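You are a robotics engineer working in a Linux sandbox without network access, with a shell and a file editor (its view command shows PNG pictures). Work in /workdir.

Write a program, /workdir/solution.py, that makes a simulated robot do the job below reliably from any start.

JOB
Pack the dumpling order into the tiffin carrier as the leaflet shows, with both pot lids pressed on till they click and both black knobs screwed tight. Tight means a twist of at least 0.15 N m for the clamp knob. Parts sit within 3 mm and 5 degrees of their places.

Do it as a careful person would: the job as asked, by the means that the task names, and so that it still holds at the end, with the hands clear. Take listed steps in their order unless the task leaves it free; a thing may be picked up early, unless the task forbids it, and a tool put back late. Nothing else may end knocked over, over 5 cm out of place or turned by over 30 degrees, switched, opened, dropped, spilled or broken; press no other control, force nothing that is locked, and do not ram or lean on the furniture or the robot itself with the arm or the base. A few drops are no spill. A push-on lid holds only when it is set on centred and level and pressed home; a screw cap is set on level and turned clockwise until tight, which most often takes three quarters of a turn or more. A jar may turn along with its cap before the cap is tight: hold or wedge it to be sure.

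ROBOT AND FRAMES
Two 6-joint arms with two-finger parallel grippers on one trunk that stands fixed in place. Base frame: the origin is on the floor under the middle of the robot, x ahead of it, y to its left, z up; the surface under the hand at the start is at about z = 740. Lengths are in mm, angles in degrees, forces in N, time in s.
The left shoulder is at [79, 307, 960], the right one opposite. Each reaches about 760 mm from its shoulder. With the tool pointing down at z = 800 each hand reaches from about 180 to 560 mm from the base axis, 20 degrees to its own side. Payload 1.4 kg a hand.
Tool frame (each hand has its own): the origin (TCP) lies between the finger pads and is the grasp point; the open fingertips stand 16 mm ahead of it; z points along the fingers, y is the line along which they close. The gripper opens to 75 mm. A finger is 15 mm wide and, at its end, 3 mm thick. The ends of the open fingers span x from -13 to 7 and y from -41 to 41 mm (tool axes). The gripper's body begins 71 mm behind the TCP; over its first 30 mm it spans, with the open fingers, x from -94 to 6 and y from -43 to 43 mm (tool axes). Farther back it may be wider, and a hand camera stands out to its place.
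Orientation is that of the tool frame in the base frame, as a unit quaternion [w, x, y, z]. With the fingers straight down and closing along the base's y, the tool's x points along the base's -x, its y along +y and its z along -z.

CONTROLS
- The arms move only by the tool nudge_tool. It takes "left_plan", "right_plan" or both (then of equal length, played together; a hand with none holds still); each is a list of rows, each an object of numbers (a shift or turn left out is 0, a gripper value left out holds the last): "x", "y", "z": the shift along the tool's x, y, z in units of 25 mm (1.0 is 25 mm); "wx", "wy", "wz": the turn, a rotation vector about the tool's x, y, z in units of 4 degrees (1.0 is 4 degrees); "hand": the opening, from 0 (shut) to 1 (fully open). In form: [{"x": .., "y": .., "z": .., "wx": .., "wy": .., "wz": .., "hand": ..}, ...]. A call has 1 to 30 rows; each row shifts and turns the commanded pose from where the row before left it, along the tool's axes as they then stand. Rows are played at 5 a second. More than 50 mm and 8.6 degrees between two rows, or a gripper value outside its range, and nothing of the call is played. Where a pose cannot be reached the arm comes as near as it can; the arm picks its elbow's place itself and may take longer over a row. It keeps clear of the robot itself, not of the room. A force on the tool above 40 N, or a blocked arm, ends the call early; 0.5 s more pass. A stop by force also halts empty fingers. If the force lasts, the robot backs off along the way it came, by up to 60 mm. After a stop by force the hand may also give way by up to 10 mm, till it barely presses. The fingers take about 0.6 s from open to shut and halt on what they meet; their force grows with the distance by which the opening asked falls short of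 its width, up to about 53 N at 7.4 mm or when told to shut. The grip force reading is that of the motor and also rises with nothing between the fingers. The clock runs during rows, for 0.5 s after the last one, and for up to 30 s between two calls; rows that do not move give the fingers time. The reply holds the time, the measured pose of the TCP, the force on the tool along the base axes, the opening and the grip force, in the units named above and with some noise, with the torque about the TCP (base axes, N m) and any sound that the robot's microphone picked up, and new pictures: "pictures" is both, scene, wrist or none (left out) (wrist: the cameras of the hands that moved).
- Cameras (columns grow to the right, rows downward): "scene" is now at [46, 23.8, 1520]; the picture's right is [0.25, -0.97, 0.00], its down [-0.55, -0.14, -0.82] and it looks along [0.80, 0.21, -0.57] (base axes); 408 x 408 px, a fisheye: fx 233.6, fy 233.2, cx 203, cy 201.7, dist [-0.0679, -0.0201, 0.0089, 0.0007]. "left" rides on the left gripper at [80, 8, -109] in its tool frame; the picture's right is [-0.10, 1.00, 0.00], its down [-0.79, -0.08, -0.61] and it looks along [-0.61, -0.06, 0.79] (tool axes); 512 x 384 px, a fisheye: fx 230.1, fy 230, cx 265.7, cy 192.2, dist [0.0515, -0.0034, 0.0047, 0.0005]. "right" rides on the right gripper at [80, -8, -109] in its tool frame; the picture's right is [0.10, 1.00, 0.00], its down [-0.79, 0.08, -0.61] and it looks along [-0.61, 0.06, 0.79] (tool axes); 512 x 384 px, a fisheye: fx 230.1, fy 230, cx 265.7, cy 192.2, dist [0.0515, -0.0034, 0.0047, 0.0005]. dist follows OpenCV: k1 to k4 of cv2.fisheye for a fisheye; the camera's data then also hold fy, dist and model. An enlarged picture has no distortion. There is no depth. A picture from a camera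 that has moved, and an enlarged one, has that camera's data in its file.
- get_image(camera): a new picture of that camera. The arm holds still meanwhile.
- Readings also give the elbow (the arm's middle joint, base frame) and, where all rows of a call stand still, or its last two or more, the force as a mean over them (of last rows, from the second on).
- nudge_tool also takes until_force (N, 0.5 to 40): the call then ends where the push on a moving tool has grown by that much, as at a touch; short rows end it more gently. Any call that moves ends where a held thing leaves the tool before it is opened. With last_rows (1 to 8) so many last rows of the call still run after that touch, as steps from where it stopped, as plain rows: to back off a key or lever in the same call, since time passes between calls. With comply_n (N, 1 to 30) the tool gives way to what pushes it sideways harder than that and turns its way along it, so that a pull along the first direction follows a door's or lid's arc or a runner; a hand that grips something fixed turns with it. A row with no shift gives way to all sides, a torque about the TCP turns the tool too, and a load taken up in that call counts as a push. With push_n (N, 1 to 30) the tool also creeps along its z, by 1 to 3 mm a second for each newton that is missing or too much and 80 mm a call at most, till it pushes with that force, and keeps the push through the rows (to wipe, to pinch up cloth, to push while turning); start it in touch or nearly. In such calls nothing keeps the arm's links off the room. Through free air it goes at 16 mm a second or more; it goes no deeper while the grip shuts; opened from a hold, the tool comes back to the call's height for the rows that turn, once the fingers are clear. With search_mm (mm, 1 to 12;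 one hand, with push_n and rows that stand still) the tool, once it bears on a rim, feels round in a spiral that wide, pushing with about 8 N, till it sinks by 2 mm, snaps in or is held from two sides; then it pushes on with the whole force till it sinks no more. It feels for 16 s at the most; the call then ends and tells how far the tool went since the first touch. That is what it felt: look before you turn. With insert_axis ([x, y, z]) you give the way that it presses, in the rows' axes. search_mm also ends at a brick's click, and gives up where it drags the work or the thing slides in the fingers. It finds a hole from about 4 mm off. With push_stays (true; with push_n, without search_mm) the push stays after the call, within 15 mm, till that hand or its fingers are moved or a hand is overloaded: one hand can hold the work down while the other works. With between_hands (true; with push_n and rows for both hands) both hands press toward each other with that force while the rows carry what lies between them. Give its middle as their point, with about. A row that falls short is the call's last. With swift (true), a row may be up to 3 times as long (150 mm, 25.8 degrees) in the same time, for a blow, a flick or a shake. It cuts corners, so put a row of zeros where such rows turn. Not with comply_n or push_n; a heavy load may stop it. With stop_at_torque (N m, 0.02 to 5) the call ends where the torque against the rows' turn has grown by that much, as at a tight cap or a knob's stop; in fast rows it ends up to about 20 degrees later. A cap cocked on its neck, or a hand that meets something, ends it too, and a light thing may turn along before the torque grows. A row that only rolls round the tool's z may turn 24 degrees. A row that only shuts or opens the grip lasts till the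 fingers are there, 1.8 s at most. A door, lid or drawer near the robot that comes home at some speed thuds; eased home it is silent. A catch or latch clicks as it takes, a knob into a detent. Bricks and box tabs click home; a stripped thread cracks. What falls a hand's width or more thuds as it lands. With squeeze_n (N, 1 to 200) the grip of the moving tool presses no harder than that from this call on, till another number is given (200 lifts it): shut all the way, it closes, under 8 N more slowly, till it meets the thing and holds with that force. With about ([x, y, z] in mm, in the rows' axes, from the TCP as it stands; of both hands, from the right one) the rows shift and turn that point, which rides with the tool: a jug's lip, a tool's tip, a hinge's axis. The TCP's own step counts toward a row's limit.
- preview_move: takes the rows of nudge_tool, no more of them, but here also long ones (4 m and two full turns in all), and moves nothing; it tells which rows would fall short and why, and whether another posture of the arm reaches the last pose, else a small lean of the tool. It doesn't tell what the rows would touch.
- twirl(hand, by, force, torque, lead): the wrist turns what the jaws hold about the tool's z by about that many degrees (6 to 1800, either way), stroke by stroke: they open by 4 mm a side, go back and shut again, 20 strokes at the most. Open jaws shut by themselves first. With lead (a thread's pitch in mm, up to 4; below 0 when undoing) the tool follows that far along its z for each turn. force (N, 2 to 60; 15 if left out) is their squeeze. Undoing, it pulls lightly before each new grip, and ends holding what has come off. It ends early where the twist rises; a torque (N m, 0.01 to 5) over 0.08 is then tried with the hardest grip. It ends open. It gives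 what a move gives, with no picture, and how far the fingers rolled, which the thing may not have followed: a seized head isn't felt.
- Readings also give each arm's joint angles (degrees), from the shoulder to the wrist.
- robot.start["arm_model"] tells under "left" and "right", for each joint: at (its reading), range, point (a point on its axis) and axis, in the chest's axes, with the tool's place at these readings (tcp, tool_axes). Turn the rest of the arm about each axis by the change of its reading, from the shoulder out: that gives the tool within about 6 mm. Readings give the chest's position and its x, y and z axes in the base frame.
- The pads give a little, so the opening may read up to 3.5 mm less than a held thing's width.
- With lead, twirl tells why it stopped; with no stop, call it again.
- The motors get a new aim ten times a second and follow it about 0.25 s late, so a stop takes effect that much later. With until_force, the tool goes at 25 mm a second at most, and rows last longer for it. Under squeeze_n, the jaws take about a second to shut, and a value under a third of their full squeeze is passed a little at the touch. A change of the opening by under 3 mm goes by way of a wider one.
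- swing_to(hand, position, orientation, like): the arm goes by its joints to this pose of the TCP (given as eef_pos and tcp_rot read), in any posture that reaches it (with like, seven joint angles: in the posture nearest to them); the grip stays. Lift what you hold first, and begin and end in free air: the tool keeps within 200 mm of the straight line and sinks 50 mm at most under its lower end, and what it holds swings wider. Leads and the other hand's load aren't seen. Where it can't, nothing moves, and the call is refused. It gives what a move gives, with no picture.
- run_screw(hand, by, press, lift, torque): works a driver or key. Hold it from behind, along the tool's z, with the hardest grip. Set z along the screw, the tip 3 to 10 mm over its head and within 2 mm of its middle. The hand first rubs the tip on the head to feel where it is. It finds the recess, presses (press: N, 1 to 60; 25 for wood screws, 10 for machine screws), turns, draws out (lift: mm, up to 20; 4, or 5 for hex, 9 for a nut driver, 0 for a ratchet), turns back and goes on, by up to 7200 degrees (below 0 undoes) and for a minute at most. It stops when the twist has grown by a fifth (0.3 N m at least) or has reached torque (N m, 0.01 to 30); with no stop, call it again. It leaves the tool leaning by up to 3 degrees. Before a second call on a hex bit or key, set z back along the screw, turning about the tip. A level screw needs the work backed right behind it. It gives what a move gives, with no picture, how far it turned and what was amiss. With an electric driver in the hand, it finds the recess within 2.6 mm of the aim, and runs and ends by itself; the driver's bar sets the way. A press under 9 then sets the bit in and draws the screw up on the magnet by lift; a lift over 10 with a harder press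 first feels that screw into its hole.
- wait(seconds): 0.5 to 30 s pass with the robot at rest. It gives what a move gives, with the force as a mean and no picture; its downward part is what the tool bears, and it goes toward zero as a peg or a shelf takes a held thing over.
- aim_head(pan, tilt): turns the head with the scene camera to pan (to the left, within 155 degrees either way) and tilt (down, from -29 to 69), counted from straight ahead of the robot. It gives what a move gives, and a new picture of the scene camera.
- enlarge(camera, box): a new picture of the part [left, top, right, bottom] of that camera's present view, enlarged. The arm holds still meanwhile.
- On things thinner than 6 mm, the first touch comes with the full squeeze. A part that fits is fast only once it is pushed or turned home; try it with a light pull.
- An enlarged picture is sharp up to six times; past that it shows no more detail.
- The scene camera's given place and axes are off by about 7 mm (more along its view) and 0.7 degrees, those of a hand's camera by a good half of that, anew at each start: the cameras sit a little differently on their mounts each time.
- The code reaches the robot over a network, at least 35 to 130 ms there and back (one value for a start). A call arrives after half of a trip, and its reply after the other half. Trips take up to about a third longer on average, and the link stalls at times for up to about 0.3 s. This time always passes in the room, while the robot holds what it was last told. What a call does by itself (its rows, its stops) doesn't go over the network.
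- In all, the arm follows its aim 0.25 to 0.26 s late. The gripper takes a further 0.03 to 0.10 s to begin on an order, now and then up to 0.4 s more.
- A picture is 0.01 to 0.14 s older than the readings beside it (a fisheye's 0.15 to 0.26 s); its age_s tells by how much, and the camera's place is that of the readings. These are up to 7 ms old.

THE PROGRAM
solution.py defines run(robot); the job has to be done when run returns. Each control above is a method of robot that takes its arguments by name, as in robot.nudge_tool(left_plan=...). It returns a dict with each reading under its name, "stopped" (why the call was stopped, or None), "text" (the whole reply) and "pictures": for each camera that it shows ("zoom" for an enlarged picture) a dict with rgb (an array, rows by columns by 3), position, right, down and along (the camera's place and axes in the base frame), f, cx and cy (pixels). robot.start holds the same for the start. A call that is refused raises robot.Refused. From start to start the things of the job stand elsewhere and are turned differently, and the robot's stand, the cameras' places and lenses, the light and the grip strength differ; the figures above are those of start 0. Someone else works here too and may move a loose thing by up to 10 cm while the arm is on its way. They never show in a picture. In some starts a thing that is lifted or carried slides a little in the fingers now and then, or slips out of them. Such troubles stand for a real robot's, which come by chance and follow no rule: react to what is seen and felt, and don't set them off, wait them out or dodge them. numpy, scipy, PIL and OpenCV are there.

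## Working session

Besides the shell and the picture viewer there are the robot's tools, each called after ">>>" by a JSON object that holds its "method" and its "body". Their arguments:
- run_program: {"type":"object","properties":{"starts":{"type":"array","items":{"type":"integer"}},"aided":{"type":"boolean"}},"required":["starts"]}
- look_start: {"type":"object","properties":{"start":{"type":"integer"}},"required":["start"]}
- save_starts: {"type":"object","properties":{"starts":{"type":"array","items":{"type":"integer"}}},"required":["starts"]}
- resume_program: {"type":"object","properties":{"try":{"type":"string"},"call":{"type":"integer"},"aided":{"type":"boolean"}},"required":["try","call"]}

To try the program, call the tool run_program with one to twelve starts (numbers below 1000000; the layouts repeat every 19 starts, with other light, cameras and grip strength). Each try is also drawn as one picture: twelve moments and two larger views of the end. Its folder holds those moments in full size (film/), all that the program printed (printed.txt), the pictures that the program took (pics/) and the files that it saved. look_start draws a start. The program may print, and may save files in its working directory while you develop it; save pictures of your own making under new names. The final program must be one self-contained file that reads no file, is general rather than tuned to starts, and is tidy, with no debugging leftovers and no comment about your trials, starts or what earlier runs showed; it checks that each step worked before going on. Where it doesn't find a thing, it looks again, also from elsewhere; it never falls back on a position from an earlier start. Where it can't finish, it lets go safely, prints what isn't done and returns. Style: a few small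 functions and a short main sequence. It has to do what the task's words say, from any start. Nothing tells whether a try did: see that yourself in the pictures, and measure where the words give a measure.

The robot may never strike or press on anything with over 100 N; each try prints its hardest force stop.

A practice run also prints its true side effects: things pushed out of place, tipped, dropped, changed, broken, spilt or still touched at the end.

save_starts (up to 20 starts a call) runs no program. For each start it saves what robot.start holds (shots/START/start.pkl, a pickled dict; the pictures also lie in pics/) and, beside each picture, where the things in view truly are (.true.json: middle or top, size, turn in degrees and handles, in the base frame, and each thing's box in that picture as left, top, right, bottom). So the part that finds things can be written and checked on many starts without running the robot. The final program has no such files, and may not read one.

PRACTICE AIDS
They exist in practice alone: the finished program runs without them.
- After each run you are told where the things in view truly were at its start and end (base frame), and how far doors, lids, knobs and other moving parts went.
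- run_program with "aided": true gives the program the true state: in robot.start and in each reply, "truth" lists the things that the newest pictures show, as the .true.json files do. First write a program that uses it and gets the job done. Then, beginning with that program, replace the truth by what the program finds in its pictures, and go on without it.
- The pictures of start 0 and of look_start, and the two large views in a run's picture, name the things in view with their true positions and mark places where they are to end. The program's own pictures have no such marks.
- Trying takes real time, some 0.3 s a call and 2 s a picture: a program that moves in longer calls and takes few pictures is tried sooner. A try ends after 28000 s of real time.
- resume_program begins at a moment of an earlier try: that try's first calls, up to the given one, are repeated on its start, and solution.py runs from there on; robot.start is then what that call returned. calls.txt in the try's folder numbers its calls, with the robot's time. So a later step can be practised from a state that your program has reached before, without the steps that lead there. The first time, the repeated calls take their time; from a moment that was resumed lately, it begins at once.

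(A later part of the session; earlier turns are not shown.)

```bash
cd /workdir && sed -n '/== step 12/,/== step 16/p' runs/027_start21/log.txt | cut -c1-150 | sed 's/LOW.*//' | grep -v "reach_for_see" | head -130
```

```text
== step 12 lid -55.0 [745] t=1212
-- pick lid [450.6 -479.9 740.0 45.0] right cost 0.0 tilt 0 [0.0 0.0 18.0]
    arrive 2 miss 1.2 
    arrive 2 miss 1.1 
[756] pick_up_check_held 0.86 r [0.5 -0.4 0.3 0.0 0.0 0.0] | pads 0.93 [0.5 0.0 -0.5 0.0 0.4 -0.0]
   width 43.8
[759] h_cap 0.60 r [-0.5 -2.1 -0.4 0.3 -0.1 -0.0] | pot 0.89 [0.0 -0.1 0.0 -0.0 0.0 -0.0] | pads 0.67 [0.4 0.3 -0.9 -0.0 0.4 -0.0] 
[760] align_check_held 0.60 r [-0.2 -0.0 0.0 0.0 -0.0 0.0] | pads 0.70 [0.4 0.4 -1.0 -0.1 0.4 -0.0] 
    arrive 3 miss 0.1 
[766] align_check_held 0.66 r [-0.3 0.6 -0.1 -0.1 -0.0 0.0] | pads 0.58 [0.5 0.4 -1.2 -0.0 0.6 -0.0] 
    let go [767] hand [369.8 52.9 855.4] F [-0.2, -0.6, 2.0] M [-0.02, 0.05, 0.02] w 43.8 [-55.2 -0.9 19.6] tilt 0.1
    arrive 2 miss 1.3 
   [779] ['heard: snap']
-- lies lid [-52.6 -2.6 20.0 45.0] world [369.0 51.2 839.0 -45.4]
== step 13 lid 55.0 [780] t=1282
-- pick lid [386.1 -269.6 740.0 -0.0] right cost 0.0 tilt 0 [0.0 0.0 18.0]
    arrive 1 miss 1.3 
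[791] pick_up_check_held 0.85 r [0.0 0.4 -0.1 -0.1 -0.2 0.1] | pads 1.00 [-1.0 -0.0 -0.9 -0.0 0.6 -0.0]
   width 43.9
[793] h_cap 0.74 r [-0.5 -1.2 0.0 0.6 -0.0 -0.1] | pot 0.93 [0.3 0.1 0.0 -0.0 -0.0 -0.0] | pads 1.00 [-1.0 -0.1 -0.5 -0.0 0.3 -0.0]
[794] align_check_held 0.74 r [-0.1 -0.2 -0.2 0.1 -0.1 0.0] | pads 1.00 [-0.9 -0.1 -0.5 -0.1 0.0 -0.0]
    arrive 4 miss 1.0 [-0.8 -0.5 0.1 -0.2 0.1 0.2]
[801] align_check_held 0.70 r [0.3 0.7 -0.8 -0.0 -0.2 -0.0] | pads 0.87 [-0.8 0.2 -1.6 -0.2 0.3 -0.0] 
    arrive 4 miss 0.7 
[808] align_check_held 0.66 r [0.6 -0.1 -1.9 -0.2 -0.5 -0.0] | pads 0.91 [-0.6 0.2 -2.1 -0.3 0.7 -0.0] 
    arrive 4 miss 0.9 [0.6 0.5 1.0 0.1 0.1 0.0]
[815] align_check_held 0.68 r [-0.3 0.3 1.1 -0.0 0.4 0.0] | pads 0.87 [-0.5 0.2 -2.3 -0.3 0.7 -0.0] 
    arrive 2 miss 0.2 
[820] align_check_held 0.68 r [0.3 -0.3 0.4 0.1 0.1 -0.0] | pads 0.87 [-0.4 0.1 -2.5 -0.3 0.9 0.0] 
   [821] ['heard: snap']
    let go [821] hand [369.3 -56.5 853.7] F [0.8, 1.1, 1.4] M [0.01, 0.03, 0.0] w 43.9 [54.5 -0.3 19.2] tilt 0.1
-- lies lid [54.6 -1.0 20.0 135.0] world [368.9 -56.3 839.0 44.6]
== step 14 cover 0 [823] t=1348
-- pick cover [656.5 -278.8 740.0 95.8] right cost 5.4 tilt 38 [6.8 -0.0 21.4]
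    arrive 1 miss 0.2 
[831] pick_up_check_held 0.50 r [0.0 0.0 0.0 0.0 0.0 0.0] | pads 0.50 [3.6 -0.2 -0.6 -0.3 38.1 -1.1]
   width 23.1
[834] align_check_held 0.72 r [-0.3 1.0 1.8 0.1 -0.1 -0.9] | pads 0.57 [4.1 -0.3 -0.7 -0.3 38.0 -1.2]
    arrive 4 miss 1.4 [0.0 -1.1 -0.4 -0.3 0.1 -0.1]
[842] align_check_held 0.56 r [-0.1 1.1 -0.6 -0.5 -0.1 0.2] | pads 0.48 [4.1 0.2 -1.5 0.1 38.4 -1.1]
    arrive 2 miss 0.8 
[848] align_check_held 0.56 r [-0.1 0.1 -0.2 -0.1 -0.1 0.1] | pads 0.47 [5.0 0.2 -1.9 0.2 37.9 -1.3]
    arrive 4 miss 1.5 [-1.0 0.5 0.9 0.2 0.0 0.1]
[856] align_check_held 0.56 r [-0.4 0.6 -0.0 0.1 0.0 0.1] | pads 0.46 [5.1 0.1 -1.9 0.2 37.8 -1.2]
    arrive 3 miss 0.8 
[863] align_check_held 0.56 r [0.4 -0.3 0.1 -0.2 -0.0 -0.2] | pads 0.48 [4.9 0.2 -1.5 0.2 37.8 -1.0]
[870] thread_check_held 0.55 r [0.2 -0.2 -0.1 0.3 0.2 0.1] | pads 0.47 [4.2 0.4 -1.6 0.6 37.8 -1.1]
[872] align_check_held 0.73 r [-1.1 0.7 0.2 0.1 0.1 0.0] | pads 0.57 [3.9 0.4 -0.9 0.6 37.9 -1.1]
    arrive 2 miss 0.7 
[878] align_check_held 0.57 r [0.7 -0.4 -0.2 -0.3 -0.2 0.1] | pads 0.48 [4.3 0.6 -1.5 0.7 37.7 -1.1] 
    arrive 4 miss 1.2 [-0.9 -0.7 -0.0 0.2 -0.1 0.2]
[886] align_check_held 0.55 r [-1.2 1.0 -0.0 0.0 0.0 0.2] | pads 0.46 [4.2 0.5 -1.4 0.7 37.7 -1.1] 
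    arrive 4 miss 3.4 [-2.3 -0.5 -2.8 -0.3 0.3 0.2]
[894] align_check_held 0.55 r [-0.0 0.4 -0.2 -0.0 -0.1 -0.0] | pads 0.45 [4.3 0.4 -1.5 0.6 37.7 -1.0] 
    arrive 1 miss 0.7 
[899] align_check_held 0.55 r [-0.3 -0.2 0.0 0.1 0.1 0.2] | pads 0.45 [4.3 0.4 -1.6 0.6 37.7 -0.9]
[906] thread_check_held 0.56 r [1.5 -1.5 0.4 -0.0 0.0 -0.3] | pads 0.48 [4.2 0.5 -1.5 0.7 37.4 -0.8] 
[908] align_check_held 0.78 r [-0.1 0.0 -0.3 -0.0 0.1 -0.1] | pads 0.79 [-5.7 0.4 6.2 0.4 37.7 -0.5]
    arrive 2 miss 0.5 
[914] align_check_held 0.64 r [0.2 0.1 -0.1 -0.0 -0.2 0.1] | pads 0.70 [-5.7 0.5 5.6 0.4 37.6 -0.6]
[919] thread_check_held 0.63 r [-0.2 -0.6 0.1 0.4 0.1 0.2] | pads 0.69 [-5.7 0.5 5.8 0.4 37.8 -0.4]
[921] thread_check_held 0.74 r [0.7 0.9 0.6 0.0 0.1 -0.2] | pads 0.74 [-5.9 0.2 6.5 0.3 37.6 -0.5]
    let go [922] hand [370.9 -17.1 878.9] F [-0.6, -0.8, 2.4] M [-0.01, 0.04, 0.0] w 23.0 [1.4 -0.8 116.1] tilt 0.6
[927] ih2_is_home 0.74 r [-1.6 1.0 -0.6 -0.9 -0.4 0.6] | cover 0.91 [-0.1 -0.3 0.3 -0.7 -0.0 0.5]
-- home cover True
-- lies cover [0.0 0.0 115.0 180.0] world [370.1 -2.5 855.0 -90.4]
== step 15 handle 0 [927] t=1468
-- pick handle [685.2 -24.5 740.0 85.6] right cost 1.7 tilt 50 [-1.0 2.9 38.6]
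    arrive 2 miss 1.5 
    arrive 2 miss 1.9 [-0.9 -1.5 -1.4 -0.1 0.2 0.1]
[938] pick_up_check_held 0.71 r [0.0 0.0 0.0 0.0 0.0 0.0] | pads 0.71 [-3.3 0.2 0.3 -0.1 17.5 -0.4]
   width 14.4
[940] align_check_held 0.78 r [0.3 -0.9 -0.3 -0.2 -0.3 0.1] | pads 0.84 [-3.8 0.6 -1.7 -0.3 18.0 -1.3]
    arrive 4 miss 0.8 [-0.4 -0.3 0.3 -0.1 0.2 -0.1]
[948] align_check_held 0.75 r [0.5 -0.2 1.1 0.0 -0.1 -0.1] | pads 0.69 [-4.3 0.2 -1.4 -0.2 19.5 -1.4]
    arrive 4 miss 2.2 [1.0 -0.8 2.8 -0.2 -0.4 -0.2]
[956] align_check_held 0.74 r [-0.2 0.5 -0.6 0.0 0.2 0.1] | pads 0.68 [-3.0 0.3 -1.6 0.3 17.4 -0.8]
    arrive 3 miss 0.7 
[963] align_check_held 0.73 r [-0.3 -0.2 0.7 -0.1 -0.3 0.1] | pads 0.54 [-2.8 0.2 -0.4 0.7 16.2 -0.4]
    arrive 3 miss 0.3 
[970] align_check_held 0.72 r [-0.2 -0.7 0.0 0.1 -0.2 0.0] | pads 0.52 [-1.9 0.3 -0.3 0.7 14.5 -0.1]
    arrive 4 miss 1.3 [-0.6 0.9 -1.4 -0.2 0.0 -0.1]
[981] thread_check_held 0.76 r [0.5 0.0 -1.1 0.0 0.3 -0.1] | pads 0.70 [-4.4 1.1 -1.4 0.1 18.6 -1.5]
[983] align_check_held 0.81 r [-0.7 0.1 0.1 0.2 0.2 0.2] | pads 0.71 [-4.1 0.9 -2.2 -0.1 19.5 -2.1]
    arrive 4 miss 2.3 [1.4 -0.1 2.6 -0.2 -0.6 -0.1]
[991] align_check_held 0.75 r [1.0 -0.2 0.6 -0.3 -0.0 -0.1] | pads 0.68 [-3.8 0.6 -1.4 -0.1 18.5 -1.3]
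    arrive 4 miss 2.1 [-0.1 -1.7 -0.0 -0.4 -0.3 -0.2]
[999] align_check_held 0.76 r [0.0 -0.3 0.2 0.0 -0.3 -0.0] | pads 0.71 [-4.2 0.5 -1.4 -0.1 19.4 -1.5]
    arrive 4 miss 1.5 [1.0 0.0 1.2 0.2 -0.1 -0.1]
[1007] align_check_held 0.74 r [0.0 0.6 -0.3 -0.2 0.1 -0.0] | pads 0.65 [-2.9 0.3 -1.8 0.0 18.0 -0.9]
    arrive 4 miss 1.3 [-0.5 1.1 -0.5 0.1 0.1 0.0]
[1015] align_check_held 0.69 r [0.1 -0.2 -0.8 0.2 0.1 0.2] | pads 0.52 [-2.9 0.3 -1.7 0.2 18.2 -0.8]
    arrive 4 miss 1.7 [-0.7 -0.5 -2.0 -0.0 0.4 0.0]
[1026] thread_check_held 0.74 r [-0.3 0.3 0.4 0.2 0.3 -0.0] | pads 0.70 [-4.0 -0.4 -8.7 0.4 18.4 -0.3]
[1028] align_check_held 0.73 r [-1.7 1.4 -0.4 -0.3 -0.3 0.3] | pads 0.61 [-0.6 -0.4 -2.5 0.5 19.6 0.2]
    arrive 4 miss 1.2 [-0.2 -0.5 0.0 -0.5 0.3 -0.2]
[1036] align_check_held 0.70 r [-0.0 0.3 -0.7 -0.1 -0.1 -0.0] | pads 0.52 [-1.2 0.2 -1.8 -0.0 18.4 0.1]
    arrive 4 miss 1.1 [0.5 -0.7 -0.7 -0.3 0.4 0.1]
[1044] align_check_held 0.70 r [-0.2 -0.3 0.2 0.1 0.0 -0.0] | pads 0.50 [-1.3 0.2 -1.8 -0.3 18.4 0.1]
    arrive 4 miss 0.8 
[1052] align_check_held 0.73 r [0.5 -0.4 1.0 -0.1 -0.1 -0.0] | pads 0.62 [-1.6 0.1 -1.5 0.0 19.0 -0.4]
    arrive 3 miss 0.2 
[1059] align_check_held 0.69 r [-0.2 0.2 -0.9 0.0 0.1 0.0] | pads 0.53 [-1.3 0.2 -1.8 -0.3 18.4 0.1]
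[1066] thread_check_held 0.73 r [1.3 -0.7 -0.7 -0.3 0.2 0.0] | pads 0.56 [-3.8 0.4 -0.5 -0.7 21.0 0.0]
    let go [1067] hand [368.9 -7.6 909.4] F [-1.7, 0.7, 1.8] M [-0.2, 0.08, -0.19] w 14.4 [-0.7 -0.5 131.7] tilt 0.5
[1072] ih2_is_home 0.65 r [0.4 -0.8 0.9 0.3 -0.0 -0.1] | handle 0.62 [-1.8 1.9 -0.7 -0.6 0.3 -0.5]
-- home handle True
-- lies handle [0.0 0.0 129.0 0.0] world [370.1 -2.7 869.0 89.9]
== step 16 knob -96.0 [1072] t=1646
```

```bash
cd /workdir; ls; wc -l src/*; cat src/a_geometry.py src/b_shapes.py
```

```text
dev
pics
runs
shots
solution.py
src
src_bak1
src_bak2
src_bak3
src_bak4
start0
   76 src/a_geometry.py
  249 src/b_shapes.py
  159 src/c_vision.py
  152 src/d_survey.py
  234 src/e_arm.py
  142 src/f_world.py
  297 src/g_plan.py
  387 src/h_moves.py
  156 src/i_main.py
 1852 total
"""Packs the dumpling order into the tiffin carrier, in the leaflet's order."""
import collections
import contextlib
import functools
import itertools

import cv2
import numpy as np
from numpy.linalg import inv, norm
from scipy import ndimage
from scipy.linalg import block_diag
from scipy.spatial import ConvexHull
from scipy.spatial.transform import Rotation

# ---------------------------------------------------------------- geometry (mm, degrees)

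TABLE = 740.0
UP = np.array([0.0, 0.0, 1.0])
DOWN = np.diag([-1.0, 1.0, -1.0])       # tool axes with the fingers straight down


def rot(*vector):
    """The turn by a rotation vector: three numbers, or an array of any number of vectors."""
    v = np.array(vector if len(vector) == 3 else vector[0], float)
    return Rotation.from_rotvec(v.reshape(-1, 3), degrees=True).as_matrix().reshape(v.shape + (3,))


def rotvec(R):
    return Rotation.from_matrix(R[:3, :3]).as_rotvec(degrees=True)


def pose(p=(0, 0, 0), R=np.eye(3)):
    T = np.zeros(np.broadcast_shapes(np.shape(p)[:-1], R.shape[:-2]) + (4, 4))
    T[..., :3, :3], T[..., :3, 3], T[..., 3, 3] = R, p, 1
    return T


def flat(x, y, z, yaw=0.0):
    return pose((x, y, z), rot(0, 0, yaw))


def apply(T, points):
    return np.asarray(points) @ T[..., :3, :3].swapaxes(-1, -2) + (T[..., None, :3, 3] if T.ndim > 2 else T[:3, 3])


def shifted(T, shift, turn=(0, 0, 0)):
    """T shifted along, and turned on the spot about, the base axes."""
    return pose(T[..., :3, 3] + shift, rot(turn) @ T[..., :3, :3])


def backed(T, distance):
    """A tool pose drawn back along the fingers."""
    return T @ pose(-np.multiply.outer(distance, UP))


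def gap(A, B):
    """The shift and turn (base axes) that take pose A to pose B."""
    return np.r_[B[:3, 3] - A[:3, 3], rotvec(B[:3, :3] @ A[:3, :3].T)]


def unit(v):
    return v / (norm(v, axis=-1, keepdims=True) + 1e-12)


def wrap(angle, period=360):
    return (angle + period / 2) % period - period / 2


def yaw_of(T):
    return np.degrees(np.arctan2(T[1, 0], T[0, 0]))


def tilt_of(T):
    return np.degrees(np.arccos(np.clip(T[..., 2, 2], -1, 1)))


# ---------------------------------------------------------------- the shapes of the parts

# How an edge shows: its inner side has a hue (centre, half width, least saturation) or a brightness.
HUES = {"red": (0, 13, .35), "sauce": (20, 11, .4), "wood": (25, 10, .35), "yellow": (47, 11, .35),
        "leaf": (82, 22, .3), "green": (134, 20, .3), "blue": (207, 14, .3), "navy": (224, 14, .4),
        "cream": (42, 22, .1)}
LOOKS = list(HUES) + ["light", "dark", "any"]


def outline(length, width, radius, z, x=0.0, steps=9):
    """Points round a level rectangle with rounded corners, anticlockwise."""
    points = []
    for k, (sx, sy) in enumerate([(1, 1), (-1, 1), (-1, -1), (1, -1)]):
        a = np.radians(90 * k + np.linspace(0, 90, steps))
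        points.append(np.c_[x + sx * (length / 2 - radius) + radius * np.cos(a),
                            sy * (width / 2 - radius) + radius * np.sin(a), np.full(steps, z)])
    return np.vstack(points)


def circle(diameter, z, x=0.0):
    a = np.radians(np.arange(0, 360, 10))
    return np.c_[x + diameter / 2 * np.cos(a), diameter / 2 * np.sin(a), np.full(len(a), z)]


def turned(*profile, x=0.0):
    return np.vstack([circle(diameter, z, x) for diameter, z in profile])


def box(xs, ys, zs):
    return np.array(list(itertools.product(xs, ys, zs)), float)


class Shape:
    """Convex blocks (for hiding and clearance) and sampled edges (for matching with pictures)."""

    def __init__(self, period=180):
        self.period = period            # turn after which it looks the same; 0 for a round thing
        self.blocks, self.corners = [], np.zeros((0, 3))
        self.edges = np.zeros((0, 15))  # point, tangent, two normals, tube radius, is a ring, look

    def _edge(self, a, b, n1, n2, radius, ring, look):
        count = max(1, round(norm(b - a) / 2.5))
        rest = np.r_[unit(b - a), n1, n2, radius, ring, LOOKS.index(look)]
        return [np.r_[a + (b - a) * (k + .5) / count, rest] for k in range(count)]

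    def block(self, points):
        planes = np.unique(ConvexHull(points).equations.round(4), axis=0)
        middle = (points.min(0) + points.max(0)) / 2
        self.blocks.append((points, planes, middle, norm(points - middle, axis=1).max()))
        self.corners = np.vstack([self.corners, points])
        self.size = norm(self.corners, axis=1).max()
        self.big = self.size > 50
        return self

    @functools.lru_cache(None)
    def cloud(self, spacing):
        """Points all over the blocks' faces."""
        points = []
        for block, *_ in self.blocks:
            for corners in block[ConvexHull(block).simplices]:
                n = int(norm(corners - np.roll(corners, 1, 0), axis=1).max() / spacing) + 1
                points.append(np.array([(i, j, n - i - j) for i in range(n + 1) for j in range(n + 1 - i)]) @ corners / n)
        points = np.vstack([self.corners] + points)
        return points[np.unique((points / spacing).round(), axis=0, return_index=True)[1]]

    def contour(self, points, look, where=lambda point: True):
        """The silhouette of the points' convex hull, from wherever it is seen."""
        hull, rows = ConvexHull(points), []
        for face, neighbours in enumerate(hull.neighbors):
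            for k, other in enumerate(neighbours):
                n1, n2 = hull.equations[face, :3], hull.equations[other, :3]
                if other > face and n1 @ n2 < .9999:
                    rows += self._edge(*points[np.delete(hull.simplices[face], k)], n1, n2, 0, 0, look)
        self.edges = np.vstack([self.edges] + [row for row in rows if where(row)])
        return self

    def body(self, points, look):
        return self.block(points).contour(points, look)

    def ring(self, points, look, side=1, radius=0.0):
        """A level loop seen from above; what has the look lies inside it (side 1) or outside (-1)."""
        rows = []
        for a, b in zip(points, np.roll(points, -1, 0)):
            rows += self._edge(a, b, UP, side * np.cross(unit(b - a), UP), radius, 1, look)
        self.edges = np.vstack([self.edges] + rows)
        return self


ROD, ROD_TOP = 96.0, 151.0              # from the middle to a rod or an eye; a rod's height
PLATE, TIN_HEIGHT, TIN_FLOOR, EYE_TOP, RIDGE, STRAP, BAR = 7.0, 36.0, 4.0, 27.6, 14.0, 5.0, 36.0
LID_SEAT, THREAD_TOP, KNOB_SEAT = 20.0, 138.5, 134.0     # a lid over its tin's foot; a knob loose and tight
BAYS, RINGS = (-49.5, 49.5, 0.0), (-55.0, 55.0)


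def with_eyes(shape, diameter, low, high, rim=2.5):
    for x in (-ROD, ROD):
        shape.block(turned((diameter, low), (diameter, high), x=x)[::3]).ring(circle(6.8, high, x), "light", -1)
        shape.contour(turned((diameter, high - rim), (diameter, high), x=x), "light", where=lambda p: abs(p[0]) > 91)
    return shape


def tin_shape(colour):
    shape = Shape().block(box((-80, 80), (-37, 37), (0, TIN_FLOOR)))
    outer, inner = outline(170, 84, 16, 0, steps=3), outline(165, 79, 13.5, 0, steps=3)
    for k in range(len(outer)):
        foot = np.vstack([outer[[k - 1, k]], inner[[k - 1, k]]])
        shape.block(np.vstack([foot, foot + TIN_HEIGHT * UP]))
    shape.contour(np.vstack([outline(167.3, 81.1, 15, z) for z in (0, 34.6)]), colour, where=lambda p: p[2] < 30)
    rim = outline(167.7, 81.6, 14.8, 34.6)
    shape.ring(rim, colour, 1, -1.4).ring(rim, "dark", 1, 1.4)
    return with_eyes(shape, 18.6, EYE_TOP - 3, EYE_TOP)


def frame_shape():
    shape = Shape().block(np.vstack([outline(212, 80.5, 31, z, steps=4) for z in (0, PLATE)]))
    shape.ring(outline(212, 80.5, 31, 4), "light")
    for x in (-ROD, ROD):
        rod = turned((5.8, PLATE), (5.8, ROD_TOP - 2.5), (4, ROD_TOP - .3), x=x)
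        shape.block(rod[::3]).contour(rod, "any")
    return shape


def cover_shape():
    shape = Shape().block(np.vstack([outline(170, 84, 16, z, steps=3) for z in (0, 2.5)]))
    shape.block(box((-75, 75), (-11.5, 11.5), (2.5, RIDGE))).ring(outline(166.3, 80.4, 14.6, 2.7), "light")
    shape.contour(np.vstack([outline(170.5, 85, 16.5, z) for z in (.5, 3)]), "dark")
    return with_eyes(shape, 18.3, 0, 2.5)


def handle_shape():
    shape = Shape().block(box((-88, 88), (-9.3, 9.3), (0, STRAP))).block(box((-51, 51), (-2.5, 2.5), (STRAP, 38.3)))
    shape.contour(box((-86, 86), (-9.3, 9.3), (STRAP - .5, STRAP)), "light", where=lambda p: abs(p[0]) < 85)
    shape.body(turned((14.4, -34), (14.4, 34))[:, ::-1] + (0, 0, BAR), "wood")
    return with_eyes(shape, 20.7, 0, STRAP, .5)


def parcel_shape(width=27.7):
    """A parcel, squeezed to this width."""
    layers = [(64, 22, 3, 0), (67.4, 27, 3, 4), (67, 27.7, 3, 8), (62, 26.5, 3, 12), (51, 20.6, 3, 14.5)]
    coarse, fine = (np.vstack([outline(*layer, steps=steps) for layer in layers]) * (1, width / 27.7, 1) for steps in (2, 3))
    return Shape().block(coarse).contour(fine, "leaf")


def round_shape(look, *profile, sunk=0.0):
    """A turned part; sunk lowers its block's top below a ring that is seen there."""
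    points = turned(*profile)
    shape = Shape(0).contour(points, look)
    return shape.block(np.minimum(points, (99, 99, profile[-1][1] - sunk))[::3])


SHAPES = {
    "frame": frame_shape(), "blue tin": tin_shape("blue"), "yellow tin": tin_shape("yellow"),
    "red tin": tin_shape("red"), "cover": cover_shape(), "handle": handle_shape(), "parcel": parcel_shape(),
    "pot": round_shape("any", (33.3, 0), (38.2, 9), (38.2, 22), sunk=1).ring(circle(33.8, 21.6), "sauce"),
    "dish": round_shape("navy", (25.5, 0), (35, 10), (35, 20), sunk=2.5).ring(circle(30.2, 18.2), "red"),
    "lid": round_shape("green", (44.7, 0), (45, 9), (44, 10)),
    "knob": round_shape("dark", (18.7, 0), (25.7, 6), (25.7, 14)),
}


@functools.lru_cache(None)
def hand_shape(width):
    """The gripper in its tool frame, opened to this width."""
    shape = Shape().block(box((-94, 6), (-43, 43), (-101, -71))).block(box((-76, -12), (-32, 32), (-195, -101)))
    tip, knee, root = box((-7, 7), (0, 3), [16]), box((-22, 8), (0, 7), [-12]), box((-70, 8), (0, 26), [-71])
    for side, piece in itertools.product((-1, 1), (np.vstack([tip, knee]), np.vstack([knee, root]))):
        shape.block((piece + (0, width / 2, 0)) * (1, side, 1))
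    return shape


CAMERA_SHAPE = Shape().block(box((62, 98), (-25, 25), (-130, -94))).block(box((-12, 62), (-17, 17), (-132, -102)))
FOREARM_SHAPE, WRIST_SHAPE = (Shape().block(box(xs, (-32, 32), zs))
                              for xs, zs in (((-30, 275), (20, 92)), ((-30, 104), (-35, 45))))


def fingertips_shape(width):
    """The outline of the two fingertips as their camera sees it."""
    tip = np.vstack([box((-2.7, 7.9), (-1, 1.6), [11.6]), box((-20.6, 8), [-.7], [-8]), box((-8, 8), [5.1], [-8])])
    shape = Shape().block(box((-40, 40), (-40, 40), (0, 1)))
    for side in (-1, 1):
        shape.contour((tip + (0, width / 2, 0)) * (1, side, 1), "dark", where=lambda p: p[2] > -7)
    return shape


class Thing:
    """A part, hand or camera, with its pose relative to what carries it (None: the room)."""
    margin = 0.7                        # how far round it edges count as hidden

    def __init__(self, kind, T, parent=None):
        self.kind, self.shape, self.parent, self.local = kind, SHAPES.get(kind), None, T
        self.attach(parent)

    @property
    def T(self):
        return self.parent.T @ self.local if self.parent else self.local

    @T.setter
    def T(self, T):
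        T = inv(self.parent.T) @ T if self.parent else T
        self.local = pose(T[:3, 3], rot(rotvec(T)))

    @property
    def at(self):
        return self.T[:3, 3]

    def attach(self, parent):
        T = self.T
        self.parent = parent
        self.T = T

    @contextlib.contextmanager
    def supposed(self, T):
        """Has it at T for the time being."""
        local, self.T = self.local, T
        try:
            yield
        finally:
            self.local = local

    def rides_on(self, other):
        return self is other or bool(self.parent and self.parent.rides_on(other))

    def may_hide(self, other, eye):
        sights = np.array([self.at, other.at]) - eye
        ranges = norm(sights, axis=1)
        sizes = np.array([self.shape.size, other.shape.size]) / ranges
        return sizes.max() >= 1 or np.arccos(min(sights[0] @ sights[1] / ranges.prod(), 1)) < np.arcsin(sizes).sum()

    def hides(self, points, eye, margin=-0.8):
        """Which of the points it hides from the eye."""
        back = inv(self.T)
        points, eye = apply(back, points), apply(back, eye)
        rays, hidden = eye - points, np.zeros(len(points), bool)
        for _, planes, middle, radius in self.shape.blocks:
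            t = np.clip(((middle - points) * rays).sum(1) / (rays * rays).sum(1), 0, 1)
            near = np.flatnonzero(norm(points + t[:, None] * rays - middle, axis=1) < radius + margin + 1)
            if len(near):
                out = points[near] @ planes[:, :3].T + planes[:, 3] - margin
                rate = rays[near] @ planes[:, :3].T + 1e-12
                enter = np.where(rate < 0, -out / rate, 0).max(1)
                hidden[near] |= enter < np.where(rate > 0, -out / rate, 1).min(1)
        return hidden

    def distance(self, points):
        """About how far each point lies outside it."""
        points = apply(inv(self.T), points)
        return np.min([(points @ planes[:, :3].T + planes[:, 3]).max(1) for _, planes, _, _ in self.shape.blocks], 0)
```

```bash
cd /workdir; cat src/c_vision.py src/d_survey.py
```

```text
# ---------------------------------------------------------------- matching shapes with pictures

SWELL = 0.3     # how much bigger or smaller than its shape a thing may look, all round


def camera_pose(picture):
    return pose(picture["position"], Rotation.from_matrix(
        np.c_[picture["right"], picture["down"], picture["along"]]).as_matrix())


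def has_hue(hsv, look):
    """0 to 1: how well colours agree with a hue of HUES."""
    centre, width, saturation = HUES[look]
    return np.clip(1.5 - abs(wrap(hsv[..., 0] - centre)) / width, 0, 1) * np.clip(
        (hsv[..., 1] / saturation - .7) / .6, 0, 1)


class View:
    """A picture, white-balanced and scaled to its grey, and the camera that took it."""

    def __init__(self, picture, camera):
        self.camera, self.dist = camera, picture.get("dist")
        self.f = np.array([picture["f"], picture.get("fy", picture["f"])])
        self.centre = np.array([picture["cx"], picture["cy"]])
        rgb = cv2.GaussianBlur(picture["rgb"].astype(np.float32), (0, 0), .7)
        some = rgb[::4, ::4].reshape(-1, 3)
        greys = some[(np.ptp(some, axis=1) < .2 * some.max(1)) & (some.max(1) > 70)]
        self.grey = np.float32(np.median(greys, 0) if len(greys) > 200 else 120)
        self.rgb = rgb / self.grey
        self.size = np.array(rgb.shape[1::-1])

    def pixels(self, points):
        x, y, z = np.moveaxis(apply(inv(self.camera.T), points), -1, 0)
        scale = 1 / np.maximum(z, 1e-3)
        if self.dist is not None:
            r = np.hypot(x, y) + 1e-9
            t = np.arctan2(r, z)
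            scale = t * np.polyval([*self.dist[::-1], 1], t * t) / r
        return np.stack([x * scale, y * scale], -1) * self.f + self.centre

    def shows(self, points, border=4):
        uv = self.pixels(points)
        ahead = unit(apply(inv(self.camera.T), points))[..., 2] > .5
        return ahead & (uv > border).all(-1) & (uv < self.size - border).all(-1)

    def colours(self, uv):
        uv = uv.astype(np.float32)
        return cv2.remap(self.rgb, uv[..., 0], uv[..., 1], cv2.INTER_LINEAR, borderMode=cv2.BORDER_REPLICATE)

    def edges(self, thing, others):
        """The thing's visible edge samples: points and outward normals (in its own frame), and looks."""
        e, eye = thing.shape.edges, apply(inv(thing.T), self.camera.at)
        sight = unit(eye - e[:, :3])
        facing1, facing2 = (sight * e[:, 6:9]).sum(1), (sight * e[:, 9:12]).sum(1)
        keep = np.where(e[:, 13] > 0, facing1 > .15, facing1 * facing2 < 0)
        e, sight = e[keep], sight[keep]
        normals = unit(np.cross(e[:, 3:6], sight))
        normals *= np.sign((normals * (e[:, 9:12] + e[:, 6:9] * (1 - e[:, 13:14]))).sum(1))[:, None]
        points = e[:, :3] + e[:, 12:13] * normals
        world = apply(thing.T, points)
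        keep = self.shows(world)
        for other in others:
            if keep.any() and other.may_hide(thing, self.camera.at):
                keep[keep] = ~other.hides(world[keep], self.camera.at, -1.2 if other is thing else other.margin)
        return points[keep], normals[keep], e[keep, 14].astype(int)

    def match(self, points, normals, looks, reach):
        """Seeks each edge within reach (mm) along its normal: its offset in mm, its clarity, and px per mm."""
        uv = self.pixels(points)
        along = np.cross(normals, unit(points - self.camera.at))
        tangent, step = unit(self.pixels(points + along) - uv), self.pixels(points + normals) - uv
        across = tangent[:, ::-1] * (1, -1)
        scale = (step * across).sum(1)
        across, scale = across * np.sign(scale)[:, None], abs(scale)
        reach = np.clip(reach * scale, 1.5, 60)
        half = int(reach.max()) + 4
        offsets = np.arange(-half, half + 1.0)
        line = uv[:, None] + offsets[None, :, None] * across[:, None]
        rgb = sum(self.colours(line + k * tangent[:, None]) for k in (-1.2, 0, 1.2)) / 3
        fall = (rgb[:, 1:-3] - rgb[:, 3:-1]) / (.25 + 1.25 * rgb[:, 2:-2].max(-1, keepdims=True))
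        score, hsv = norm(fall, axis=-1) / 1.73, cv2.cvtColor(rgb, cv2.COLOR_RGB2HSV)
        for index in np.unique(looks):
            rows, look = looks == index, LOOKS[index]
            if look in HUES:
                hue = has_hue(hsv[rows], look)
                score[rows] *= 2 * np.clip(hue[:, :-4] - hue[:, 4:], 0, .5)
            elif look != "any":
                brighter = hsv[rows, 1:-3, 2] > hsv[rows, 3:-1, 2]
                score[rows] *= brighter == (look == "light")
        offsets = offsets[2:-2]
        peaks = (score[:, 1:-1] >= score[:, :-2]) & (score[:, 1:-1] > score[:, 2:])
        near = np.exp(-(offsets[1:-1] / reach[:, None]) ** 2) * (abs(offsets[1:-1]) <= reach[:, None])
        rated = np.sqrt(np.minimum(score[:, 1:-1], .25)) * peaks * near
        rows, best = np.arange(len(uv)), rated.argmax(1) + 1
        a, b, c = score[rows, best - 1], score[rows, best], score[rows, best + 1]
        offset = offsets[best] + np.clip((a - c) / np.minimum(2 * (a - 2 * b + c), -1e-9), -.5, .5)
        return offset / scale, np.clip(b / .03 - .7, 0, 1) * (rated.max(1) > 0), scale


def compare(edges, nodes, reach):
    """A row for each edge sample: its offset, clarity and noise, and how each node's motion would move it."""
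    rows = {}
    for view, thing, points, normals, looks in edges:
        points, normals = apply(thing.T, points), normals @ thing.T[:3, :3].T
        offset, clarity, scale = view.match(points, normals, looks, reach)
        slopes = np.zeros((len(points), len(nodes), 6))
        for k, node in enumerate(nodes):
            if sign := thing.rides_on(node) - view.camera.rides_on(node):
                axes = sign * node.T[:3, :3]
                slopes[:, k] = np.c_[normals @ axes, np.radians(np.cross(points - node.at, normals)) @ axes]
        rows.setdefault(thing, []).append(
            np.c_[offset, clarity, np.hypot(.35 / scale, .2), slopes.reshape(len(points), -1)])
    return {thing: np.vstack(parts) for thing, parts in rows.items()}


def fit(views, things, others, free, reach=6.0):
    """Moves the free things, hands and cameras till the things' edges agree with the views.

    free maps each to how far it may be off along and about its own x, y and z. others may hide edges.
    Returns for each thing the share of its visible edges that were found, and their number.
    """
    nodes = list(free)
    prior = np.concatenate([1 / np.maximum(free[node], 1e-3) ** 2 for node in nodes] or [[]])
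    moved, drift = np.zeros(len(prior)), np.inf
    for _ in range(14):
        if drift > 2:
            edges = [(view, thing, *view.edges(thing, others)) for view in views for thing in things
                     if view.shows(apply(thing.T, thing.shape.corners[::7]), -30).any()]
            edges, drift = [entry for entry in edges if len(entry[2]) > 2], 0
        rows = compare(edges, nodes, reach)
        if not rows or not nodes:
            break
        table = np.vstack(list(rows.values()))
        offset, clarity, noise = table[:, :3].T
        J = np.c_[table[:, 3:], block_diag(*(np.ones((len(r), 1)) for r in rows.values()))]
        stiffness = np.diag(np.r_[prior, [SWELL ** -2] * len(rows)])
        pull, step = np.r_[prior * moved, [0] * len(rows)], np.zeros(J.shape[1])
        for spread in reach * np.array([.7, .5, .35, .25, .2]):
            weight = .2 * clarity / noise ** 2 / (1 + ((offset - J @ step) / np.hypot(noise, spread)) ** 2) ** 2
            step = np.linalg.solve(J.T * weight @ J + stiffness, J.T @ (weight * offset) - pull)
        step = step[:len(prior)]
        for node, (shift, turn) in zip(nodes, step.reshape(-1, 2, 3)):
            node.local = node.local @ pose(shift, rot(turn))
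        travel = np.percentile(abs(table[:, 3:] @ step), 95)
        moved, drift = moved + step, drift + travel
        if travel < .15 * reach:
            if reach <= 1.2:
                break
            reach = max(reach * .45, 1.2)
    found = {thing: (r[:, 1] * (abs(r[:, 0]) < 2 * r[:, 2] + .2)) for thing, r in rows.items()}
    return {thing: (found[thing].mean(), len(found[thing])) if thing in found else (0, 0) for thing in things}


def agreement(shares):
    """The share of all edges that were found; each thing counts by the root of its number of edges."""
    share, seen = np.array(list(shares.values()) or [(0, 0)]).T
    return share @ np.sqrt(seen) / max(np.sqrt(seen).sum(), 1)


# ---------------------------------------------------------------- finding things on the table

# For each kind: how many there are; the look, length and width of the patch it makes, and the heights that this spans.
KIT = {"blue tin": (1, "blue", 166, 80, (0, 34)), "yellow tin": (1, "yellow", 166, 80, (0, 34)),
       "red tin": (1, "red", 166, 80, (0, 34)), "cover": (1, "cream", 166, 80, (3, 3)),
       "parcel": (6, "leaf", 67, 27, (3, 13)), "pot": (2, "sauce", 33, 33, (21, 21)),
       "dish": (1, "dish", 33, 33, (5, 20)), "lid": (2, "green", 45, 45, (1, 9)),
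       "handle": (1, "wood", 68, 17, (36, 36)), "frame": (1, "plain", 200, 70, (4, 4)),
       "knob": (2, "dark", 25, 25, (4, 13))}
CELL, CORNER, CELLS = 2.0, np.array([220.0, -640.0]), (370, 710)     # the grid of the top view


def level(shift, turn):
    """The freedom (see fit) of a thing that lies flat."""
    return np.array([shift, shift, 0, 0, 0, turn])


def patch(length, width, yaw, smear, size):
    """A template: a rounded rectangle, turned by yaw and drawn out along x as a height is in the top view."""
    rim = outline(length, width, width / 2 if length == width else width / 4, 0) @ rot(0, 0, yaw).T
    cells = np.vstack([rim + (s * smear / 2, 0, 0) for s in (-1, 1)])[:, 1::-1] / CELL + size // 2
    return cv2.fillConvexPoly(np.zeros((size, size), np.float32), cv2.convexHull(cells.round().astype(np.int32)), 1)


def strongest_line(image):
    """The nearly level line across the image where it rises most, as its row at each column."""
    rise = np.clip(ndimage.gaussian_filter1d(image, 1.5, axis=0, order=1), 0, .03)
    columns = np.arange(image.shape[1])
    lines = np.arange(20, len(image) - 20)[:, None, None] + np.outer(np.linspace(-.05, .05, 21), columns - columns.mean())
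    totals = rise[lines.round().astype(int), columns].sum(-1)
    return lines[np.unravel_index(totals.argmax(), totals.shape)]


def mosaic(views, points):
    """The colours at the points, each from the view that has it farthest inside, all at one exposure."""
    rgb, depth = np.zeros(points.shape, np.float32), np.zeros(points.shape[:2])
    for view in views:
        uv = view.pixels(points)
        colours, inside = view.colours(uv) * view.grey, np.minimum(uv, view.size - uv).min(-1) * view.shows(points, 0)
        both = (inside > 2) & (depth > 2)
        if both.sum() > 200:
            colours *= np.median((rgb[both] + 1) / (colours[both] + 1), 0)
        rgb[inside > depth], depth = colours[inside > depth], np.maximum(inside, depth)
    return rgb, depth > 0


def lighting(value, bare):
    """The smooth brightness of the bare table."""
    u, v = np.indices(CELLS) / 400
    terms = np.dstack([u ** i * v ** j for i in range(3) for j in range(5 - i)])
    A, b = terms[bare][::9], np.log(value[bare][::9] + .01)
    smooth = np.median(b)
    for spread in (.25, .15, .1, .06, .05, .05):
        weight = 1 / (1 + ((b - smooth) / spread) ** 2) ** 2
        factors = np.linalg.solve(A.T * weight @ A + np.eye(A.shape[1]) * .003, A.T @ (weight * b))
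        smooth = A @ factors
    return np.exp(np.clip(terms @ factors, -.6, .6))


def cells_of(points):
    """The grid's cells under the points, as an index."""
    cells = np.clip(((points[..., :2] - CORNER) / CELL).round().astype(int), 0, np.subtract(CELLS, 1))
    return cells[..., 0], cells[..., 1]


def distance_from(things, eye=np.array([0, 0, 1e7])):
    """For each cell, how far it is from those that the things hide from the eye."""
    mask = np.zeros(CELLS, np.uint8)
    mask[0, 0] = 1
    for thing in things:
        for points, *_ in thing.shape.blocks:
            rays = apply(thing.T, points) - eye
            cells = np.c_[cells_of(eye + rays * (TABLE - eye[2]) / rays[:, 2:])[::-1]]
            cv2.fillConvexPoly(mask, cv2.convexHull(cells.astype(np.int32)), 1)
    return CELL * cv2.distanceTransform(1 - mask, cv2.DIST_L2, 5)


class TopView:
    """One camera's views laid out on the table's plane, in units of the table's own grey."""

    def __init__(self, views, bounds=None):
        self.views, self.eye = views, views[0].camera.at
        self.xy = np.moveaxis(np.indices(CELLS), 0, -1) * CELL + CORNER
        rgb, seen = mosaic(views, np.dstack([self.xy, np.full(CELLS, TABLE)]))
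        middle = seen & (self.xy[..., 0] > 450) & (self.xy[..., 0] < 720) & (abs(self.xy[..., 1]) < 450)
        self.hsv = cv2.cvtColor(rgb / np.median(rgb[middle if middle.sum() > 999 else seen], 0), cv2.COLOR_RGB2HSV)
        self.bounds = front, wall = bounds or (
            CORNER[0] + CELL * strongest_line(-self.hsv[:150, 150:450, 1]).max() + 10,
            CORNER[1] + CELL * (500 + strongest_line(self.hsv[120:280, 500:, 2].T).min()))
        self.table = (self.xy[..., 0] > front - 5) & (self.xy[..., 1] < wall + 5) & seen
        self.hsv[..., 2] /= lighting(self.hsv[..., 2], self.table & (self.evidence("plain") > .9)
                                     & (self.hsv[..., 1] < .1) & (self.xy[..., 0] < front + 480))

    def evidence(self, look):
        _, saturation, value = np.moveaxis(self.hsv, -1, 0)
        if look == "dish":
            return np.maximum(self.evidence("navy"), self.evidence("red") * .7)
        if look == "dark":
            return np.clip((.75 - value) / .15, 0, 1) * (saturation < .25)
        if look == "cream":
            return has_hue(self.hsv, look) * (value > .85) * (saturation < .3)
        if look == "plain":
            return np.clip((.12 - ndimage.morphological_gradient(ndimage.gaussian_filter(value, .7), 3)) / .06, 0, 1)
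        return has_hue(self.hsv, look)

    def candidates(self, kind, z, taken):
        """Poses, best first, at which a thing of this kind may stand at height z."""
        count, look, length, width, (low, high) = KIT[kind]
        scale = (self.eye[2] - TABLE) / (self.eye[2] - z - (low + high) / 2)
        evidence = np.float32(self.evidence(look) * (self.table & ~taken))
        yaws, size = np.arange(0, 180 if length > width else 1, 5), int((length * scale + 80) / CELL) | 1
        scores, around = [], np.maximum(evidence, self.hsv[..., 2] > 1.4)
        for yaw in yaws:
            inner, outer = (patch(length * scale + rim, width * scale + rim, yaw, .8 * (high - low), size)
                            for rim in (0, 16))
            scores.append(cv2.filter2D(evidence, -1, inner / inner.sum())
                          - .6 * cv2.filter2D(around, -1, (outer - inner) / (outer - inner).sum()))
        best, yaw = np.max(scores, 0), yaws[np.argmax(scores, 0)]
        for _ in range(count + 5):
            cell = np.unravel_index(best.argmax(), CELLS)
            if best[cell] < .2:
                return
            yield flat(*(self.eye[:2] + (self.xy[cell] - self.eye[:2]) / scale), z, yaw[cell])
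            best[norm(self.xy - self.xy[cell], axis=-1) < .45 * (width + length / 2)] = 0

    def find(self, kind, count, known, z=TABLE, among=False):
        """Up to count more things of this kind, beside (or among) the known ones, each checked against its edges."""
        rated, taken = [], [thing for thing in known if thing.kind == kind and thing.at[2] > z - 9 or not among]
        for T in self.candidates(kind, z, distance_from(taken, self.eye) == 0) if count else ():
            thing = Thing(kind, T)
            freedom = level(10, 10 * bool(thing.shape.period))
            share, seen = fit(self.views, [thing], known + [thing], {thing: freedom}, 10)[thing]
            for _ in range(2 * (.2 < share < .7)):
                share, seen = fit(self.views, [thing], known + [thing], {thing: freedom}, 14)[thing]
            if share > .45 and seen > 12 and all(norm(thing.at - t.at) > 20 for _, t in rated):
                rated.append((share, thing))
            if sum(share > .7 for share, _ in rated) >= count:
                break
        return [thing for _, thing in sorted(rated, key=lambda pair: -pair[0])[:count]]

    def strangers(self, known):
        """The height of the wall and of whatever else is on the table, each as high as its patch allows."""
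        odd = (abs(self.hsv[..., 2] - .95) > .33) | (self.hsv[..., 1] > .3) | (self.evidence("cream") > .9)
        odd = ndimage.binary_opening(odd & self.table & (distance_from(known, self.eye) > 10), np.ones((3, 3)))
        labels, _ = ndimage.label(ndimage.binary_fill_holes(ndimage.binary_closing(odd, np.ones((9, 9)))))
        heights = np.where(self.xy[..., 1] > self.bounds[1], 1700, TABLE)
        for k, (rows, _) in enumerate(ndimage.find_objects(labels)):
            if (labels == k + 1).sum() > 100:
                heights[labels == k + 1] = TABLE + min(1.3 * CELL * (rows.stop - rows.start), 400)
        return heights
```

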